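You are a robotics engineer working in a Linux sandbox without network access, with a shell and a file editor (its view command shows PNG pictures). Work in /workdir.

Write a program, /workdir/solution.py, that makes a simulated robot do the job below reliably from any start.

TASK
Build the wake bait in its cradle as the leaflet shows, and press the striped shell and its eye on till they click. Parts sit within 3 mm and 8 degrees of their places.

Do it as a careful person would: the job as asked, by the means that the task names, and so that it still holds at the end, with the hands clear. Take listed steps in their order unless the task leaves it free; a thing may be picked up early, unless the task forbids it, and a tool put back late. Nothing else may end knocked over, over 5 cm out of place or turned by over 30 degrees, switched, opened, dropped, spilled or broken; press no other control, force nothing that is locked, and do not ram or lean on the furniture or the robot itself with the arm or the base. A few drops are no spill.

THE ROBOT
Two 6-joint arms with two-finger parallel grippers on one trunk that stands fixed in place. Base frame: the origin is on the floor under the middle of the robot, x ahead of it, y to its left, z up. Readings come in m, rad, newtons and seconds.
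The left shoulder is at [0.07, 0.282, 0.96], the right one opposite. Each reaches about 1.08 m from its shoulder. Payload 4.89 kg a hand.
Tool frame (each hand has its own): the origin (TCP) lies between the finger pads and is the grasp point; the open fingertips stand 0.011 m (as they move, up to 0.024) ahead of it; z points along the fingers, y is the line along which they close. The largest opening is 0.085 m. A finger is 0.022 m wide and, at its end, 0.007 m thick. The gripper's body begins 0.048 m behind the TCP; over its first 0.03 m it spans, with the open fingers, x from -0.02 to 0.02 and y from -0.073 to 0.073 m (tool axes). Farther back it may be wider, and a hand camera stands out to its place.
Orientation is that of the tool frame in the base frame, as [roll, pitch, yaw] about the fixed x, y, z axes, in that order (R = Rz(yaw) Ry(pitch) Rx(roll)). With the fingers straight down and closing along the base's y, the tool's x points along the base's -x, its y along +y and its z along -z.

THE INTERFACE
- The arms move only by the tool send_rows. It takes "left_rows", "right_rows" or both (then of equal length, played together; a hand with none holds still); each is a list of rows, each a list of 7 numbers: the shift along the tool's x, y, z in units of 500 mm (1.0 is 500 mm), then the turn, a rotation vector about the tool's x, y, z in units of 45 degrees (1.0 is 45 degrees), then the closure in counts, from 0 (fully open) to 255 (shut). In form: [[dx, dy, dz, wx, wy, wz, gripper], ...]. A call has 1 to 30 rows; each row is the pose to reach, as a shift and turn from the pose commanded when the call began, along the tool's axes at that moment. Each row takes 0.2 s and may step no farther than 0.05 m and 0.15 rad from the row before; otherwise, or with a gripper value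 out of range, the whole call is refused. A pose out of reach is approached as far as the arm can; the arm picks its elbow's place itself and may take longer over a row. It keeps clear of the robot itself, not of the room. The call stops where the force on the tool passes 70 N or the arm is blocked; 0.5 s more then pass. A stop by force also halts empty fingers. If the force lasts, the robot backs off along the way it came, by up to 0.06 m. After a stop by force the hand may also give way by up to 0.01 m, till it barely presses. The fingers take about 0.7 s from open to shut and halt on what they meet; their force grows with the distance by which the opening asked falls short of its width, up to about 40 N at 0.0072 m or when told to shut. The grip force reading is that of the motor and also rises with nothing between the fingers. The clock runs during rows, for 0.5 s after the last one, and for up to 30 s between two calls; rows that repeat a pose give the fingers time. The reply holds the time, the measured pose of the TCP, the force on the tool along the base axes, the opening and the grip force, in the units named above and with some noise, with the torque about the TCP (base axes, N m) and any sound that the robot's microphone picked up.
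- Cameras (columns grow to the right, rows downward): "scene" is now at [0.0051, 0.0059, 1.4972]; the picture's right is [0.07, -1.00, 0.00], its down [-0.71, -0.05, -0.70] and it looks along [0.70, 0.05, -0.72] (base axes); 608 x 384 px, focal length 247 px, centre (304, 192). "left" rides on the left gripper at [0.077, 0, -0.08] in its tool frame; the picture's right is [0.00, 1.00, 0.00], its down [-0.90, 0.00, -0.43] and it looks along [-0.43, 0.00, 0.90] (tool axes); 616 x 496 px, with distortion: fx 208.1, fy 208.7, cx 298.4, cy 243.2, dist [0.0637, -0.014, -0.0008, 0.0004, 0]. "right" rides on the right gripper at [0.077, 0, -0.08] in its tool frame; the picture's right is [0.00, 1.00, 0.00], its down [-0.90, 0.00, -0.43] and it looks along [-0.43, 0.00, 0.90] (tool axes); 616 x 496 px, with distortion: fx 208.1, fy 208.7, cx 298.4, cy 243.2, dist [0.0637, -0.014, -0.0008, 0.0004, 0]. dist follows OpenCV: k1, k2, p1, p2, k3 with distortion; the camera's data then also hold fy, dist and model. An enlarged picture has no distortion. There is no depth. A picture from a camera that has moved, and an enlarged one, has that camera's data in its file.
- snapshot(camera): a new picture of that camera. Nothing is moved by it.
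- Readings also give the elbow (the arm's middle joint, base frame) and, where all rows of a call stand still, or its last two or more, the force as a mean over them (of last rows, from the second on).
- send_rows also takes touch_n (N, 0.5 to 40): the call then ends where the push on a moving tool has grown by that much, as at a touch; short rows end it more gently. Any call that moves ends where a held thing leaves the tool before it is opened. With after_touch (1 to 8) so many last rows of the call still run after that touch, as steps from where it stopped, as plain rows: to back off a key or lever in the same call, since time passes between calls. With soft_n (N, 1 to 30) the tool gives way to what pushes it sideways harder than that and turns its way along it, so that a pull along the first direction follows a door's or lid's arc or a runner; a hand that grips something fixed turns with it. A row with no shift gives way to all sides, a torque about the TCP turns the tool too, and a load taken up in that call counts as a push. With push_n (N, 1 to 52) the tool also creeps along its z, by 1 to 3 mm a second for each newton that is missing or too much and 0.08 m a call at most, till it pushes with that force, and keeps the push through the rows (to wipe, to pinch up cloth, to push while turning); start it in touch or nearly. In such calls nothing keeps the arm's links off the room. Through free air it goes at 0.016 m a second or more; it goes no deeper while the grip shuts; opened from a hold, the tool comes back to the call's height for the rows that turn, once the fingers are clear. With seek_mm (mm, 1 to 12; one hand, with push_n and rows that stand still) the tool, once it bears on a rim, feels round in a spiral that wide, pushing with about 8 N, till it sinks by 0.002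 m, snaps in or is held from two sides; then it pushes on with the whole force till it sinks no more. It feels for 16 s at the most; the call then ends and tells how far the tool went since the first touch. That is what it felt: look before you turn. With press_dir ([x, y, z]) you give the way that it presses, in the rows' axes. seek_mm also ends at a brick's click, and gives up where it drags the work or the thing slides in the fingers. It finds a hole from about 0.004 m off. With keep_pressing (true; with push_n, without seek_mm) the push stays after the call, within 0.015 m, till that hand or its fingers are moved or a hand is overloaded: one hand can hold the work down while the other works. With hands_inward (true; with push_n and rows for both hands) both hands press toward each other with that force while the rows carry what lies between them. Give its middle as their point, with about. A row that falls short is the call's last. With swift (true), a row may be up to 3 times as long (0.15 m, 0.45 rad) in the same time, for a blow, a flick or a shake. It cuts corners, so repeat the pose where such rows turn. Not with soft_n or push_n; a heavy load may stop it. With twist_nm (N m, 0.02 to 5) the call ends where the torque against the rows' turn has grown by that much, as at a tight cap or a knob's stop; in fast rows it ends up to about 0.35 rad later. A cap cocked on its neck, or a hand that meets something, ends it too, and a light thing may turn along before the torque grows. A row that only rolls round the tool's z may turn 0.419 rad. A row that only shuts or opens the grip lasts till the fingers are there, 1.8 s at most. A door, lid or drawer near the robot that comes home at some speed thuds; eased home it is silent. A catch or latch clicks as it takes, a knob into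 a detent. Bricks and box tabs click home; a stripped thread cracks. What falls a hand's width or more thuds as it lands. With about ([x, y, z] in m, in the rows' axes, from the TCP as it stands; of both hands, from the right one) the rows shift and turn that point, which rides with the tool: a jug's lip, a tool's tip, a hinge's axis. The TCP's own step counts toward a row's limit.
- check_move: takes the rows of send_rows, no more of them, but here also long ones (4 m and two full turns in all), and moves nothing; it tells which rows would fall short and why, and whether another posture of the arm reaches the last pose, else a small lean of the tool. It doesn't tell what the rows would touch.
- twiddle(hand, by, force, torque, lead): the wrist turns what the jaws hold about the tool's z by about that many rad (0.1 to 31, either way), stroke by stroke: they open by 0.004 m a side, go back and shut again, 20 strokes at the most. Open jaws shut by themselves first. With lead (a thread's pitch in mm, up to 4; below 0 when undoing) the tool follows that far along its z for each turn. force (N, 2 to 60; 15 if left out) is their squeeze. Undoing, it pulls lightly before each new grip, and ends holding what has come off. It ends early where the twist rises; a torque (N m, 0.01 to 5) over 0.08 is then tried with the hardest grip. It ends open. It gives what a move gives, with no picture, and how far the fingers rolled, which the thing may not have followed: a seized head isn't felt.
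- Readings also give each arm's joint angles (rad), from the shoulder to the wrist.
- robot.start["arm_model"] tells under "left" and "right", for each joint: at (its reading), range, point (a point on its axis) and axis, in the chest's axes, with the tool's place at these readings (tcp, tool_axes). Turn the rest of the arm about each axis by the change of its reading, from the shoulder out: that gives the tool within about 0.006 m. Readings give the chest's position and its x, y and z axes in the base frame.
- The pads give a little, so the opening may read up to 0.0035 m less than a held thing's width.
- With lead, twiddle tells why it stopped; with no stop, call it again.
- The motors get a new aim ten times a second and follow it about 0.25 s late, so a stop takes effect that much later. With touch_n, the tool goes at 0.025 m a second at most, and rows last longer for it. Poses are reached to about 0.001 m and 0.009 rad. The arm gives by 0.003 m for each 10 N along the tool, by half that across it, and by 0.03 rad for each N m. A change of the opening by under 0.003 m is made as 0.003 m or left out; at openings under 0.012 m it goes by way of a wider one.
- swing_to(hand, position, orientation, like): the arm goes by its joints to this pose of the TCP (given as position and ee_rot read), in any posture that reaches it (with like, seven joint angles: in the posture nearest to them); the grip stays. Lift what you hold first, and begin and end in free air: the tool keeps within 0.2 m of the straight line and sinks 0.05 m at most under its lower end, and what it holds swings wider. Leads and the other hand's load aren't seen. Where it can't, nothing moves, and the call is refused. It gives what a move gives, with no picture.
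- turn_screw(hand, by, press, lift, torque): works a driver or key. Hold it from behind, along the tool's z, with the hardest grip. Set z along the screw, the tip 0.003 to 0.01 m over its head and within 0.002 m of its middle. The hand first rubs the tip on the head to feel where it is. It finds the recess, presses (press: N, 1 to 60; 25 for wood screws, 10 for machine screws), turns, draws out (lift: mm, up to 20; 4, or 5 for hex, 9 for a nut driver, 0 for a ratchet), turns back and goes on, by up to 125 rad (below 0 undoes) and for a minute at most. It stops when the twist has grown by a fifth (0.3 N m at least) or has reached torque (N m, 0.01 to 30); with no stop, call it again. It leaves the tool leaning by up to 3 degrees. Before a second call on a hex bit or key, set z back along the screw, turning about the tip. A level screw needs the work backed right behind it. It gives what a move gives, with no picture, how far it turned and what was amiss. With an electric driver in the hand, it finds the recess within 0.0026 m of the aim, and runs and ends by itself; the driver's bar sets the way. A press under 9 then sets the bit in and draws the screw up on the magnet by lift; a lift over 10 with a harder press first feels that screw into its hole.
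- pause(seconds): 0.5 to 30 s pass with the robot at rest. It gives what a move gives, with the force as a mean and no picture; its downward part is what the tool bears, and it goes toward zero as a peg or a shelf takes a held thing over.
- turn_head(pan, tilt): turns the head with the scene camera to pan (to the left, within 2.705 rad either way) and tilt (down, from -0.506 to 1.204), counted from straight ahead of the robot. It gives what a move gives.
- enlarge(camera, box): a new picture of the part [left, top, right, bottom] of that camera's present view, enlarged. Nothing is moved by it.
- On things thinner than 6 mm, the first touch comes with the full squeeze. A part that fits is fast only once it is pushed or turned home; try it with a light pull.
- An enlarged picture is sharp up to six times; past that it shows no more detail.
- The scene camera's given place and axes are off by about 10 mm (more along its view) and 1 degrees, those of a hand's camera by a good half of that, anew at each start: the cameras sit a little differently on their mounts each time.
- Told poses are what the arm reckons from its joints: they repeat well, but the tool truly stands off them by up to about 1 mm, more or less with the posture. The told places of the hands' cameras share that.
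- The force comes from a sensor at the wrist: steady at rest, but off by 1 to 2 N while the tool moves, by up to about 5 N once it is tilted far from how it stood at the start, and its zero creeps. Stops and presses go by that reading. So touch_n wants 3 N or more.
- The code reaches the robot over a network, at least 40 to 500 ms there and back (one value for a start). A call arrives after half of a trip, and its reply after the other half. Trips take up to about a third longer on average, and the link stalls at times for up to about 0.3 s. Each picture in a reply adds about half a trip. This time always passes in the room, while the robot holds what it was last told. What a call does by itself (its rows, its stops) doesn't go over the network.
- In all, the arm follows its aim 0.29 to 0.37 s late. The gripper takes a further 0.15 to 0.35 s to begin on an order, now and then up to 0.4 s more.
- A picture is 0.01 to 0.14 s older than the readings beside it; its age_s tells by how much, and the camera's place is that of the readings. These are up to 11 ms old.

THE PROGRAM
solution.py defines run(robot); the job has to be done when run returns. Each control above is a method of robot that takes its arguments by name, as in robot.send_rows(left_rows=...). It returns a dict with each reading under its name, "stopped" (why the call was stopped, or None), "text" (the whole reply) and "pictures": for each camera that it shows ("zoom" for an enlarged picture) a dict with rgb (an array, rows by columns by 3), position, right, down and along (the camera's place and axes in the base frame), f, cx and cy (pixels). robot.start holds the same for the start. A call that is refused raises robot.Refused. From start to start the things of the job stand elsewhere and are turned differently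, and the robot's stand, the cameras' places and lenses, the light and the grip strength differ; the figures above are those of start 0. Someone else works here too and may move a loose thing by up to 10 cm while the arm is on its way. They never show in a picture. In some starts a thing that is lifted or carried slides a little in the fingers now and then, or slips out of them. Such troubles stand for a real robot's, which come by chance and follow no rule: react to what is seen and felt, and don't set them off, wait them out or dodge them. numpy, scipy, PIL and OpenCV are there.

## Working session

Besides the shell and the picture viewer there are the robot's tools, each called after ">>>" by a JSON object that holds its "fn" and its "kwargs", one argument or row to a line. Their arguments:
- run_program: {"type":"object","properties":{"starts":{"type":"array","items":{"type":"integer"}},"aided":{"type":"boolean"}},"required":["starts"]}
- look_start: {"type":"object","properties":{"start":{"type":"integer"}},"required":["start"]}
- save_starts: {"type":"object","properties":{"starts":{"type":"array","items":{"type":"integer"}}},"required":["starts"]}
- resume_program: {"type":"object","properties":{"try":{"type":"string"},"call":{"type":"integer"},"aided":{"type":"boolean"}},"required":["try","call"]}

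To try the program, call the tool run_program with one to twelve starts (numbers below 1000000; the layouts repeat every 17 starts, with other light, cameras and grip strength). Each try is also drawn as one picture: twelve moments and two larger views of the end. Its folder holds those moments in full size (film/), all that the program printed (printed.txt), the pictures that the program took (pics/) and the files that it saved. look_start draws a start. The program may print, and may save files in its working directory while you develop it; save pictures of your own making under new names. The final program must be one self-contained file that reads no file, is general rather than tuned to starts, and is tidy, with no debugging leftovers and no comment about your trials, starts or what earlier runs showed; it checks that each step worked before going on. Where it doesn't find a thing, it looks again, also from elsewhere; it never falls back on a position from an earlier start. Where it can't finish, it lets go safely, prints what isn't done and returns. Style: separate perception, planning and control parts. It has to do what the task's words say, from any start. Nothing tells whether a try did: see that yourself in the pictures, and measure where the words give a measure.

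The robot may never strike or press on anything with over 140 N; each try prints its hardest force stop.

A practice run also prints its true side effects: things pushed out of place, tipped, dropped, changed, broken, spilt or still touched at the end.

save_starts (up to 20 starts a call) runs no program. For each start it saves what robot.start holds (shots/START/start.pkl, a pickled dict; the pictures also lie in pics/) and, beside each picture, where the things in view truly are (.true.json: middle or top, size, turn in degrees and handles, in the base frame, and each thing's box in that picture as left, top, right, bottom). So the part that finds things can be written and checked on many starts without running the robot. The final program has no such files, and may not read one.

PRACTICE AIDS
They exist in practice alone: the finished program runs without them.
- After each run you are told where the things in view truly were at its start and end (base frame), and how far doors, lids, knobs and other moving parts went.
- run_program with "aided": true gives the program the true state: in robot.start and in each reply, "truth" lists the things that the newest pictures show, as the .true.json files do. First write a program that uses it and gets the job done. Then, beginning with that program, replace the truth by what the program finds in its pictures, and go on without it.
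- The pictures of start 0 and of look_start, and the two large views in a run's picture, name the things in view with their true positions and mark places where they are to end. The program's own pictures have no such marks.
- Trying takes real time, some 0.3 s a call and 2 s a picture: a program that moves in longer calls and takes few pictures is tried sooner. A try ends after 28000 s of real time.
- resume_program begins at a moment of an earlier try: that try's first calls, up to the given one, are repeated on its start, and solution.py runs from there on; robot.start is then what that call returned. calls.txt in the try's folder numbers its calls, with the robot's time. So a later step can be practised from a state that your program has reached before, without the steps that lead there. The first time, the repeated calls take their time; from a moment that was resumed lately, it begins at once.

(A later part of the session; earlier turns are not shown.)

```bash
cd /workdir; ls -la . src dev; wc -l src/*.py
```

```text
.:
total 84
drwxr-xr-x  8 agent agent  4096 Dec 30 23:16 .
drwxr-xr-x 22 root  root   4096 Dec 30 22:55 ..
drwxr-xr-x  4 agent agent  4096 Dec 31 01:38 dev
drwxr-xr-x  2 agent agent  4096 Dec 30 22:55 pics
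drwxr-xr-x 40 agent agent  4096 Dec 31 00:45 runs
drwxr-xr-x 19 agent agent  4096 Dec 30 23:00 shots
-rw-r--r--  1 agent agent 51017 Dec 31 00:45 solution.py
drwxr-xr-x  2 agent agent  4096 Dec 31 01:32 src
drwxr-xr-x  3 agent agent  4096 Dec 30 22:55 start0

dev:
total 24160
drwxr-xr-x 4 agent agent    4096 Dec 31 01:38 .
drwxr-xr-x 8 agent agent    4096 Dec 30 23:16 ..
-rw-r--r-- 1 agent agent    1590 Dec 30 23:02 base0.py
-rw-r--r-- 1 agent agent    4787 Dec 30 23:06 base1.py
-rw-r--r-- 1 agent agent 1976627 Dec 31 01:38 bench0.pkl
-rw-r--r-- 1 agent agent 1976627 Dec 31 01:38 bench10.pkl
-rw-r--r-- 1 agent agent 1988019 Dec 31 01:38 bench11.pkl
-rw-r--r-- 1 agent agent 1976627 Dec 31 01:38 bench13.pkl
-rw-r--r-- 1 agent agent 1994439 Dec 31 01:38 bench16.pkl
-rw-r--r-- 1 agent agent 1976627 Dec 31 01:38 bench2.pkl
-rw-r--r-- 1 agent agent 1994603 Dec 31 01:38 bench3.pkl
-rw-r--r-- 1 agent agent 1983195 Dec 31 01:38 bench5.pkl
-rw-r--r-- 1 agent agent 1976627 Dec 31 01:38 bench6.pkl
-rw-r--r-- 1 agent agent 1976627 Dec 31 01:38 bench7.pkl
-rw-r--r-- 1 agent agent 1987855 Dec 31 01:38 bench8.pkl
-rw-r--r-- 1 agent agent    3022 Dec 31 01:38 benches.py
-rw-r--r-- 1 agent agent    1904 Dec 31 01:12 boards.pkl
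-rw-r--r-- 1 agent agent     219 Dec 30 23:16 build.py
-rw-r--r-- 1 agent agent    1902 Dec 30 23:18 c1.py
-rw-r--r-- 1 agent agent  157750 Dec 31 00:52 caldata.pkl
-rw-r--r-- 1 agent agent    1787 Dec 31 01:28 close0.pkl
-rw-r--r-- 1 agent agent    1618 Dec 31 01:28 close10.pkl
-rw-r--r-- 1 agent agent    1618 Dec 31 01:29 close11.pkl
-rw-r--r-- 1 agent agent    1618 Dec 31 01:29 close13.pkl
-rw-r--r-- 1 agent agent    1618 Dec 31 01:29 close16.pkl
-rw-r--r-- 1 agent agent    1618 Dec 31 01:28 close2.pkl
-rw-r--r-- 1 agent agent    1787 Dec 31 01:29 close3.pkl
-rw-r--r-- 1 agent agent    1618 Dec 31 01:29 close5.pkl
-rw-r--r-- 1 agent agent    1787 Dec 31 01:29 close6.pkl
-rw-r--r-- 1 agent agent    1618 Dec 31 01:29 close7.pkl
-rw-r--r-- 1 agent agent    1623 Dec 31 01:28 close8.pkl
-rw-r--r-- 1 agent agent     796 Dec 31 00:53 data.py
-rw-r--r-- 1 agent agent     645 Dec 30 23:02 e1.py
-rw-r--r-- 1 agent agent    1802 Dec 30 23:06 e2.py
-rw-r--r-- 1 agent agent    1130 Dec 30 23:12 e3.py
-rw-r--r-- 1 agent agent    2918 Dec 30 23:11 meas.py
-rw-r--r-- 1 agent agent     971 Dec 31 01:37 mkbench.py
-rw-r--r-- 1 agent agent     483 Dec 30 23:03 mont.py
-rw-r--r-- 1 agent agent    1900 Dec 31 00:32 off.py
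drwxr-xr-x 2 agent agent    4096 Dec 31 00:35 old_src
-rw-r--r-- 1 agent agent    5490 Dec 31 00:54 recal.pkl
-rw-r--r-- 1 agent agent    1135 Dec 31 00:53 recal.py
-rw-r--r-- 1 agent agent     385 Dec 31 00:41 replay.py
-rw-r--r-- 1 agent agent     853 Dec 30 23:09 show.py
drwxr-xr-x 2 agent agent    4096 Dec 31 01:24 src_ctx4
-rw-r--r-- 1 agent agent 2539302 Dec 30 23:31 state1.pkl
-rw-r--r-- 1 agent agent     530 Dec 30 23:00 truths.py
-rw-r--r-- 1 agent agent    1666 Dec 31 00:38 wrap.py
-rw-r--r-- 1 agent agent    6466 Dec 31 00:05 x0.py
-rw-r--r-- 1 agent agent    1369 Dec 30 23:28 x1.py
-rw-r--r-- 1 agent agent    1720 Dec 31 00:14 x10.py
-rw-r--r-- 1 agent agent    2530 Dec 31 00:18 x11.py
-rw-r--r-- 1 agent agent    2292 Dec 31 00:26 x12.py
-rw-r--r-- 1 agent agent    1514 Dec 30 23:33 x2.py
-rw-r--r-- 1 agent agent     493 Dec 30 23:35 x3.py
-rw-r--r-- 1 agent agent    1204 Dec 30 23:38 x4.py
-rw-r--r-- 1 agent agent    2117 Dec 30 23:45 x5.py
-rw-r--r-- 1 agent agent     687 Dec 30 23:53 x6.py
-rw-r--r-- 1 agent agent    1586 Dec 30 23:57 x7.py
-rw-r--r-- 1 agent agent     923 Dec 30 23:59 x8.py
-rw-r--r-- 1 agent agent    1555 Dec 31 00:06 x9.py
-rw-r--r-- 1 agent agent    2100 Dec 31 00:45 y1.py

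src:
total 112
drwxr-xr-x 2 agent agent  4096 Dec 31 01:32 .
drwxr-xr-x 8 agent agent  4096 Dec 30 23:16 ..
-rw-r--r-- 1 agent agent  3780 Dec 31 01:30 10_head.py
-rw-r--r-- 1 agent agent  3092 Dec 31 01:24 15_solid.py
-rw-r--r-- 1 agent agent  3141 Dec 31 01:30 20_hand.py
-rw-r--r-- 1 agent agent  6737 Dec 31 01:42 25_kit.py
-rw-r--r-- 1 agent agent  6050 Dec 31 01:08 30_view.py
-rw-r--r-- 1 agent agent  7601 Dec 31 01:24 34_fit.py
-rw-r--r-- 1 agent agent  3607 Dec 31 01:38 36_bench.py
-rw-r--r-- 1 agent agent  7840 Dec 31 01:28 38_parts.py
-rw-r--r-- 1 agent agent  5388 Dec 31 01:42 40_world.py
-rw-r--r-- 1 agent agent  8694 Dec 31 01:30 50_kin.py
-rw-r--r-- 1 agent agent  7773 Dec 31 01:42 55_grips.py
-rw-r--r-- 1 agent agent 13530 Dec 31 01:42 58_routes.py
-rw-r--r-- 1 agent agent  3696 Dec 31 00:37 70_arm.py
-rw-r--r-- 1 agent agent  6698 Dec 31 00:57 80_crew.py
  135 src/10_head.py
   70 src/15_solid.py
   61 src/20_hand.py
  116 src/25_kit.py
  129 src/30_view.py
  138 src/34_fit.py
   65 src/36_bench.py
  140 src/38_parts.py
  106 src/40_world.py
  157 src/50_kin.py
  150 src/55_grips.py
  237 src/58_routes.py
   78 src/70_arm.py
  119 src/80_crew.py
 1701 total
```

```bash
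cd /workdir; cat src/10_head.py src/15_solid.py src/20_hand.py src/25_kit.py
```

```text
"""Build the wake bait in its cradle, in the order of the leaflet.

The file has five parts: geometry and the kit's measures, perception, planning, control, and the job.
Lengths are in metres; a pose is a 4x4 matrix in the base frame unless its name says otherwise.
"""
import functools
import itertools
from dataclasses import dataclass, replace

import cv2
import numpy as np
from scipy import ndimage
from scipy.linalg import block_diag
from scipy.optimize import least_squares
from scipy.spatial import ConvexHull, cKDTree
from scipy.spatial.transform import Rotation

# ======================================================================================
# Geometry
# ======================================================================================

MM = 1e-3
X, Y, Z = np.eye(3)


class Trouble(Exception):
    """A step did not work."""


def unit(v):
    v = np.asarray(v, float)
    return v / np.maximum(np.linalg.norm(v, axis=-1, keepdims=True), 1e-12)


def pose(p=(0, 0, 0), rot=np.eye(3)):
    p, rot = np.asarray(p, float), np.asarray(rot, float)
    out = np.zeros(np.broadcast_shapes(p.shape[:-1], rot.shape[:-2]) + (4, 4))
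    out[..., :3, :3], out[..., :3, 3], out[..., 3, 3] = rot, p, 1
    return out


def shift(x=0.0, y=0.0, z=0.0):
    return pose([x, y, z])


def turn(axis, angle=1.0):
    vec = np.asarray(angle, float)[..., None] * np.asarray(axis, float)
    return pose(rot=Rotation.from_rotvec(vec.reshape(-1, 3)).as_matrix().reshape(vec.shape + (3,)))


def inv(t):
    return np.linalg.inv(t)


def place(t):
    return t[..., :3, 3]


def apply(t, points):
    return np.asarray(points) @ np.swapaxes(t[..., :3, :3], -1, -2) + (place(t) if t.ndim == 2 else place(t)[..., None, :])


def rotvec(t):
    return Rotation.from_matrix(t[..., :3, :3]).as_rotvec()


def heading(t):
    return np.arctan2(t[..., 1, 0], t[..., 0, 0])


def level(t):
    """The pose with its tilt taken out."""
    return pose(place(t), turn(Z, heading(t))[:3, :3])


def distance(a, b):
    return np.linalg.norm(place(a) - place(b), axis=-1)


def angle_between(a, b):
    return np.arccos(np.clip((unit(a) * unit(b)).sum(-1), -1, 1))


def swing(a, b):
    """The least turn that takes direction a to direction b."""
    return turn(unit(np.cross(a, b)), angle_between(a, b))


def nudged(t, step):
    """The pose shifted by step[:3] and turned about its own origin by step[3:], along the outer axes."""
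    return pose(place(t) + step[:3], (turn(step[3:]) @ t)[:3, :3])


def wrap(angle):
    return (angle + np.pi) % (2 * np.pi) - np.pi


def circle(radius, centre=(0, 0, 0), n=40):
    a = np.arange(n) * 2 * np.pi / n
    return np.c_[radius * np.cos(a), radius * np.sin(a), 0 * a] + centre


def tilts(rings):
    """No turn, then rings of turns about level axes, each ring given as (angle, count)."""
    return turn(np.vstack([0 * X, *(circle(angle, n=count) for angle, count in rings)]))


def spins(count):
    return turn(Z, np.arange(count) * 2 * np.pi / count)


def pairs(first, second):
    """Every product of a pose from the first stack and one from the second."""
    return (first[:, None] @ second[None]).reshape(-1, 4, 4)


def lathe(profile, n=40):
    return np.vstack([circle(r * MM, (0, 0, z * MM), n) for r, z in profile])


def corners(xs, ys, zs):
    return np.array(list(itertools.product(xs, ys, zs)), float)


def trace(loop, step):
    """Evenly spaced points along a closed polygon, with their directions."""
    sides = np.roll(loop, -1, 0) - loop
    ends = np.cumsum(np.linalg.norm(sides, axis=1))
    count = max(8, int(ends[-1] / step))
    s = (np.arange(count) + 0.5) * ends[-1] / count
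    i = np.searchsorted(ends, s)
    along = unit(sides[i])
    return loop[i] + sides[i] - along * (ends[i] - s)[:, None], along


class Solid:
    """A convex body, given by its corner points."""

    def __init__(self, points):
        hull = ConvexHull(points)
        self.points = points[hull.vertices]
        self.planes = np.unique(hull.equations.round(6), axis=0)
        self.middle = self.points.mean(0)

    def silhouette(self, viewpoint):
        """The corner points on its outline, anticlockwise as seen from the viewpoint."""
        back = unit(viewpoint - self.middle)
        u = unit(np.cross(back, np.eye(3)[np.argmin(abs(back))]))
        rays = viewpoint - self.points
        flat = np.c_[rays @ u, rays @ np.cross(back, u)] / (rays @ back)[:, None]
        return self.points[cv2.convexHull(flat.astype(np.float32) * 1000, returnPoints=False)[:, 0]]

    def hides(self, points, viewpoint, margin=0.0):
        """Which points have this body, grown by the margin, between them and the viewpoint."""
        normals = self.planes[:, :3]
        start = points @ normals.T + self.planes[:, 3] - margin
        rate = (viewpoint - points) @ normals.T
        crossing = -start / np.where(abs(rate) < 1e-12, 1e-12, rate)
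        enter = np.where(rate < 0, crossing, 0).max(1).clip(0)
        leave = np.where(rate >= 0, crossing, 1).min(1)
        return enter < leave

    def roof(self, at, grid):
        """The cells under this body at a pose, and the height of its top over each."""
        rows, columns = np.nonzero(grid.footprint(apply(at, self.points)))
        planes = self.planes @ inv(at)
        planes = planes[planes[:, 2] > 0.05]
        flat = grid.corner + grid.cell * np.c_[columns, rows]
        return (rows, columns), (-(flat @ planes[:, :2].T + planes[:, 3]) / planes[:, 2]).min(1)


def box(xs, ys, zs):
    """A block from its bounds in millimetres."""
    return Solid(corners(xs, ys, zs) * MM)


class Grid:
    """Square cells over the bench. An image on it has x along its columns and y along its rows."""

    def __init__(self, centre, half, cell):
        self.corner, self.cell = np.asarray(centre[:2]) - half, cell
        self.size = tuple(int(n) + 1 for n in np.broadcast_to(2 * np.asarray(half) / cell, 2).round())

    def cells(self, points):
        return (points[..., :2] - self.corner) / self.cell

    def index(self, points):
        cells = self.cells(points).round().astype(int).clip(0, np.array(self.size) - 1)
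        return cells[..., 1], cells[..., 0]

    def point(self, column, row, height):
        return np.r_[self.corner + self.cell * np.array([column, row]), height]

    def disc(self, radius):
        n = np.arange(-int(radius / self.cell + 0.01), int(radius / self.cell + 0.01) + 1)
        return (np.hypot(n, n[:, None]) <= radius / self.cell + 0.3).astype(np.uint8)

    def footprint(self, points, margin=0.0):
        """The cells under the convex hull of some points."""
        mask = np.zeros(self.size[::-1], np.uint8)
        hull = cv2.convexHull(self.cells(points).astype(np.float32))
        cv2.fillConvexPoly(mask, (hull * 16).round().astype(np.int32), 1, shift=4)
        return cv2.dilate(mask, self.disc(margin)) > 0


# ======================================================================================
# Measures of the hand
# ======================================================================================

FULL_OPENING = 85 * MM
DOWN = pose(rot=np.diag([-1.0, 1.0, -1.0]))
WRIST_BULGE = np.vstack([circle(0.06, n=12), circle(0.042, -0.042 * Z, 8), -0.06 * Z])


def tool_turn(yaw, lean=0.0):
    """Fingers down with the camera toward the robot, then leant (above 0 lifts the camera) and yawed."""
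    return turn(Z, yaw) @ turn(Y, lean) @ DOWN


def tip_reach(opening):
    """How far the fingertips stand ahead of the tool's origin."""
    return np.sqrt(0.057 ** 2 - (opening / 2 - 0.006) ** 2) - 0.0327


def hand_blocks(opening, swept_to=None):
    """Bounds in millimetres of the blocks that enclose the hand; the pads may sweep to a smaller opening."""
    gap, tip = opening / 2 / MM, tip_reach(opening) / MM
    inner = gap if swept_to is None else swept_to / 2 / MM
    far = max(tip, tip_reach(2 * inner * MM) / MM)
    blocks = [((-20, 20), (-62, 62), (-100, -46)), ((-56, 38), (-38, 38), (-125, -82)),
              ((-40, 40), (-40, 40), (-190, -125)), ((60, 100), (-20, 20), (-120, -80))]
    for s in (1, -1):
        blocks += [((-11, 11), (s * inner, s * (gap + 7.5)), (tip - 38, far)),
                   ((-7, 7), (s * (gap + 7), s * (gap + 13.5)), (tip - 38, tip - 6)),
                   ((-15, 15), (s * gap, s * (gap + 31)), (tip - 56, tip - 39)),
                   ((-20, 20), (s * gap, s * min(73, gap + 48)), (-80, tip - 56))]
    return blocks


@functools.lru_cache(maxsize=None)
def hand_points(opening_mm, sweep_mm=0):
    """Points all over the hand, and the berth that each needs because of their spacing."""
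    points, berths = [], []
    for bounds in hand_blocks(opening_mm * MM, (opening_mm - sweep_mm) * MM):
        spacing, berth = (4, 0) if bounds[2][1] > -10 else (13, 5)
        lattice = corners(*(np.linspace(low, high, int(np.ceil(abs(high - low) / spacing)) + 1) for low, high in bounds))
        points.append(lattice[np.any([np.isin(lattice[:, i], bounds[i]) for i in range(3)], 0)])
        berths += [berth] * len(points[-1])
    return np.vstack(points) * MM, np.array(berths) * MM


def fingertips(width, opening):
    """Points on the ends of the fingers, shut to a width and opened; for arrays of both."""
    width, opening = np.broadcast_arrays(width, opening)
    edges = [(width / 2, tip_reach(width)), (opening / 2 + 3.5 * MM, tip_reach(opening)),
             (opening / 2 + 7.5 * MM, tip_reach(opening)), (width / 2 + 7.5 * MM, tip_reach(width))]
    return np.stack([np.stack([0 * y + x * MM, side * y, z], -1) for y, z in edges for side in (1, -1) for x in (-11, 0, 11)], -2)


def hand_hulls(width, opening):
    """Lower and upper corners of four boxes that hold the hand: pads, body, wrist and camera."""
    tip, half = tip_reach(width) / MM, opening / 2 / MM + 13.5
    return MM * np.array([[(-11, -half, tip - 39), (11, half, tip)], [(-20, -73, -100), (20, 73, tip - 39)],
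                          [(-56, -40, -190), (40, 40, -82)], [(60, -20, -120), (100, 20, -80)]])


# ======================================================================================
# Measures of the kit
# ======================================================================================

@dataclass(eq=False)
class Shape:
    """What a camera can see of a thing: convex bodies, flat rims (loop, normal), and thin bright lines."""
    name: str
    tint: str
    solids: list
    rims: tuple = ()
    lines: tuple = ()
    outlined: int = 1      # how many of the solids show their silhouette

    def bodies(self):
        """The solids, and the lines given some thickness."""
        return self.solids + [Solid((line[:, None] + corners(*[(-MM, MM)] * 3) * 0.8).reshape(-1, 3)) for line in self.lines]

    def bulk(self):
        """Points all over it."""
        step = max(1.5 * MM, self.size / 40)
        loops = [body.silhouette(axis) for body in self.bodies for axis in (X, Y, Z)]
        return np.vstack([trace(loop, step)[0] for loop in loops] + [loop for loop in loops if len(loop) < 9])

    def size(self):
        return np.ptp(np.vstack([body.points for body in self.bodies]), axis=0).max()


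def prism(profile, half_thickness):
    return Solid(np.array([(x, y, z) for y, z in profile for x in (-half_thickness, half_thickness)]) * MM)


def plug(radius):
    """Body and end faces of a chamfered cylinder 18 mm long."""
    body = Solid(lathe([(radius - 1, -9), (radius, -8), (radius, 8), (radius - 1, 9)]))
    return body, [(circle((radius - 1) * MM, s * 9 * MM * Z), s * Z) for s in (1, -1)]


def dome(side):
    """A shell's outer body, above (1) or below (-1) its flat face."""
    a = np.linspace(0, np.pi, 17)
    across, up = np.sign(np.cos(a)) * abs(np.cos(a)) ** 0.6, np.sin(a).clip(0) ** 0.6
    return Solid(np.vstack([np.c_[0 * a + x, w * across, side * h * up] for x, w, h in STATIONS]))


# A shell's frame lies in its flat face, x toward the tail, y toward the back. Stations: x, half width, height.
STATIONS = MM * np.array([(-95, 6, 5), (-91, 12, 9), (-82, 18, 12.5), (-65, 23, 15.5), (-40, 26, 17.3),
                          (-10, 26.5, 17.5), (20, 25, 16.8), (50, 21, 15), (75, 16.5, 12.5), (95, 12, 10)])
OUTLINE = np.vstack([STATIONS * [1, -1, 0], STATIONS[::-1] * [1, 1, 0]])
SHELL_DEPTH = STATIONS[:, 2].max()
HANGER_SEATS = [shift(x * MM, y * MM) @ turn(Z, np.radians(wire))
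                for x, y, wire in ((-78, 0, 180), (-46, -8.5, -90), (52, -4, -90), (78, 0, 0))]
SLUG_SEATS = [shift(x * MM, -8.5 * MM) for x in (-22, 2, 26)]
BALL_SEATS = [shift(x * MM, 10.5 * MM) for x in (-10, -34, 14)]
POCKETS = [circle(r * MM, place(seat)) for seats, r in ((HANGER_SEATS, 5.27), (SLUG_SEATS, 5.77), (BALL_SEATS, 7.56))
           for seat in seats]
PEGS = MM * np.array([(-87.5, 21.7, 0), (-87.5, -21.7, 0), (68, 23.2, 0), (68, -23.2, 0), (101, 0, 0)])
SOCKET = np.array([-64, 7, 15.5]) * MM
PLATE_HEIGHT, BOARD_HEIGHT = 16 * MM, 8.5 * MM
USUAL_HEIGHT = 0.76                                     # of a bench: a first guess for the head's camera
FIXTURE_HEIGHT, CLUTTER_HEIGHT, LEAFLET_HEIGHT = 15 * MM, 85 * MM, 320 * MM

POCKETED = Shape("pocketed shell", "white", [dome(-1)], [(loop, Z) for loop in (OUTLINE, *POCKETS)], outlined=0)
STRIPED = Shape("striped shell", "paint", [dome(1)], [(circle(r * MM, SOCKET), Z) for r in (2.8, 6.9)])
BOARD_EDGE = corners((-0.17, 0.17), (-0.28, 0.28), (0,))[[0, 2, 3, 1]]
BOARD = Shape("board", "board", [Solid(np.vstack([BOARD_EDGE, BOARD_EDGE - BOARD_HEIGHT * Z]))], [(BOARD_EDGE, Z)], outlined=0)
CRADLE = Shape("cradle", "blue", [box((-120, 120), (-60, 60), (-16, 0))]
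               + [Solid(lathe([(5, 0), (5, 13), (3, 15)], 16) + peg) for peg in PEGS], lines=(OUTLINE + 0.6 * MM * Z,), outlined=0)
PLATE = Shape("cradle", "blue", CRADLE.solids[:1], [(corners((-0.12, 0.12), (-0.06, 0.06), (0,))[[0, 2, 3, 1]], Z)], outlined=0)
EYE_SOCKET = Shape("socket", "paint", [Solid(lathe([(7, -1), (7, 0)]) + SOCKET)], STRIPED.rims, outlined=0)
SLUG = Shape("slug", "grey", [plug(5.5)[0]], plug(5.5)[1])
BARREL = Shape("hanger", "brass", [plug(5)[0]], plug(5)[1])
WIRE = (np.array([(5.5, 0, 0), (19.5, 0, 0)]) * MM, circle(4.1 * MM, 24 * MM * X))
BARE_WIRE = Shape("hanger", "brass", BARREL.solids, lines=WIRE, outlined=0)
HANGER = Shape("hanger", "brass", BARREL.solids, BARREL.rims, WIRE)
BALL = Shape("ball", "grey", [Solid(lathe([(7 * np.sin(a), 7 * np.cos(a)) for a in np.linspace(0.1, np.pi - 0.1, 19)], 32))])
EYE = Shape("eye", "red", [Solid(lathe([(7, -2.5), (7, 3), (6, 5), (3.7, 6.5)])), Solid(lathe([(2.4, -6.5), (2.4, -2.5)], 20))],
            [(circle(3.7 * MM, 6.5 * MM * Z), Z), (circle(2.4 * MM, -6.5 * MM * Z), -Z)], outlined=2)
LIP = Shape("lip", "lime", [prism([(y, s * z) for y, z in side for s in (1, -1)], 1.5)
                            for side in (((-24, 11.5), (-19, 17.5), (-9, 17.5), (6, 8)), ((6, 7.5), (22.7, 7.5), (24, 6.2)))],
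            outlined=2)
FLIPS = turn(X, [0, np.pi])
SYMMETRIES = {POCKETED: spins(1), STRIPED: spins(1), HANGER: FLIPS, SLUG: pairs(spins(24), FLIPS), EYE: spins(24),
              LIP: turn(Y, [0, np.pi]), BALL: pairs(tilts(((0.25, 8), (0.5, 12))), spins(24))}


@dataclass(eq=False)
class Step:
    """One part of the lure, with its seat in the frame of the pocketed shell."""
    name: str
    shape: Shape
    seat: np.ndarray
    entry: float                # height over its seat at which it meets what it goes into
    sunk: float                 # height over its seat below which it is in
    drop: float = 0.0           # how far it may fall into its seat when let go
    floor: float = 0.0          # level in the shell's frame that the fingertips stay above
    crown: np.ndarray = None    # where it is pressed, in the shell's frame


STEPS = [
    Step("pocketed shell", POCKETED, shift(), 15 * MM, 3.5 * MM, floor=-SHELL_DEPTH),
    *(Step(f"{name} hanger", HANGER, seat, 9 * MM, 5 * MM, 3 * MM)
      for name, seat in zip(("nose", "front belly", "rear belly", "tail"), HANGER_SEATS)),
    *(Step(f"{name} slug", SLUG, seat, 9 * MM, 5 * MM, 3 * MM) for name, seat in zip(("front", "middle", "rear"), SLUG_SEATS)),
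    *(Step(f"{name} ball", BALL, shift(z=0.7 * MM) @ seat, 7 * MM, 6 * MM, 4.5 * MM)
      for name, seat in zip(("middle", "front", "rear"), BALL_SEATS)),
    Step("diving lip", LIP, shift(-63 * MM, -31.5 * MM, MM), 6.5 * MM, 2.5 * MM),
    Step("striped shell", STRIPED, shift(), 9 * MM, 2.5 * MM, crown=np.array([-10 * MM, 0, SHELL_DEPTH])),
    Step("eye", EYE, pose(SOCKET + 2.5 * MM * Z), 3 * MM, 1.2 * MM, floor=SOCKET[2] + 0.5 * MM, crown=SOCKET + 9 * MM * Z),
]
LOWER_SHELL, UPPER_SHELL = (step for step in STEPS if step.shape in (POCKETED, STRIPED))
```

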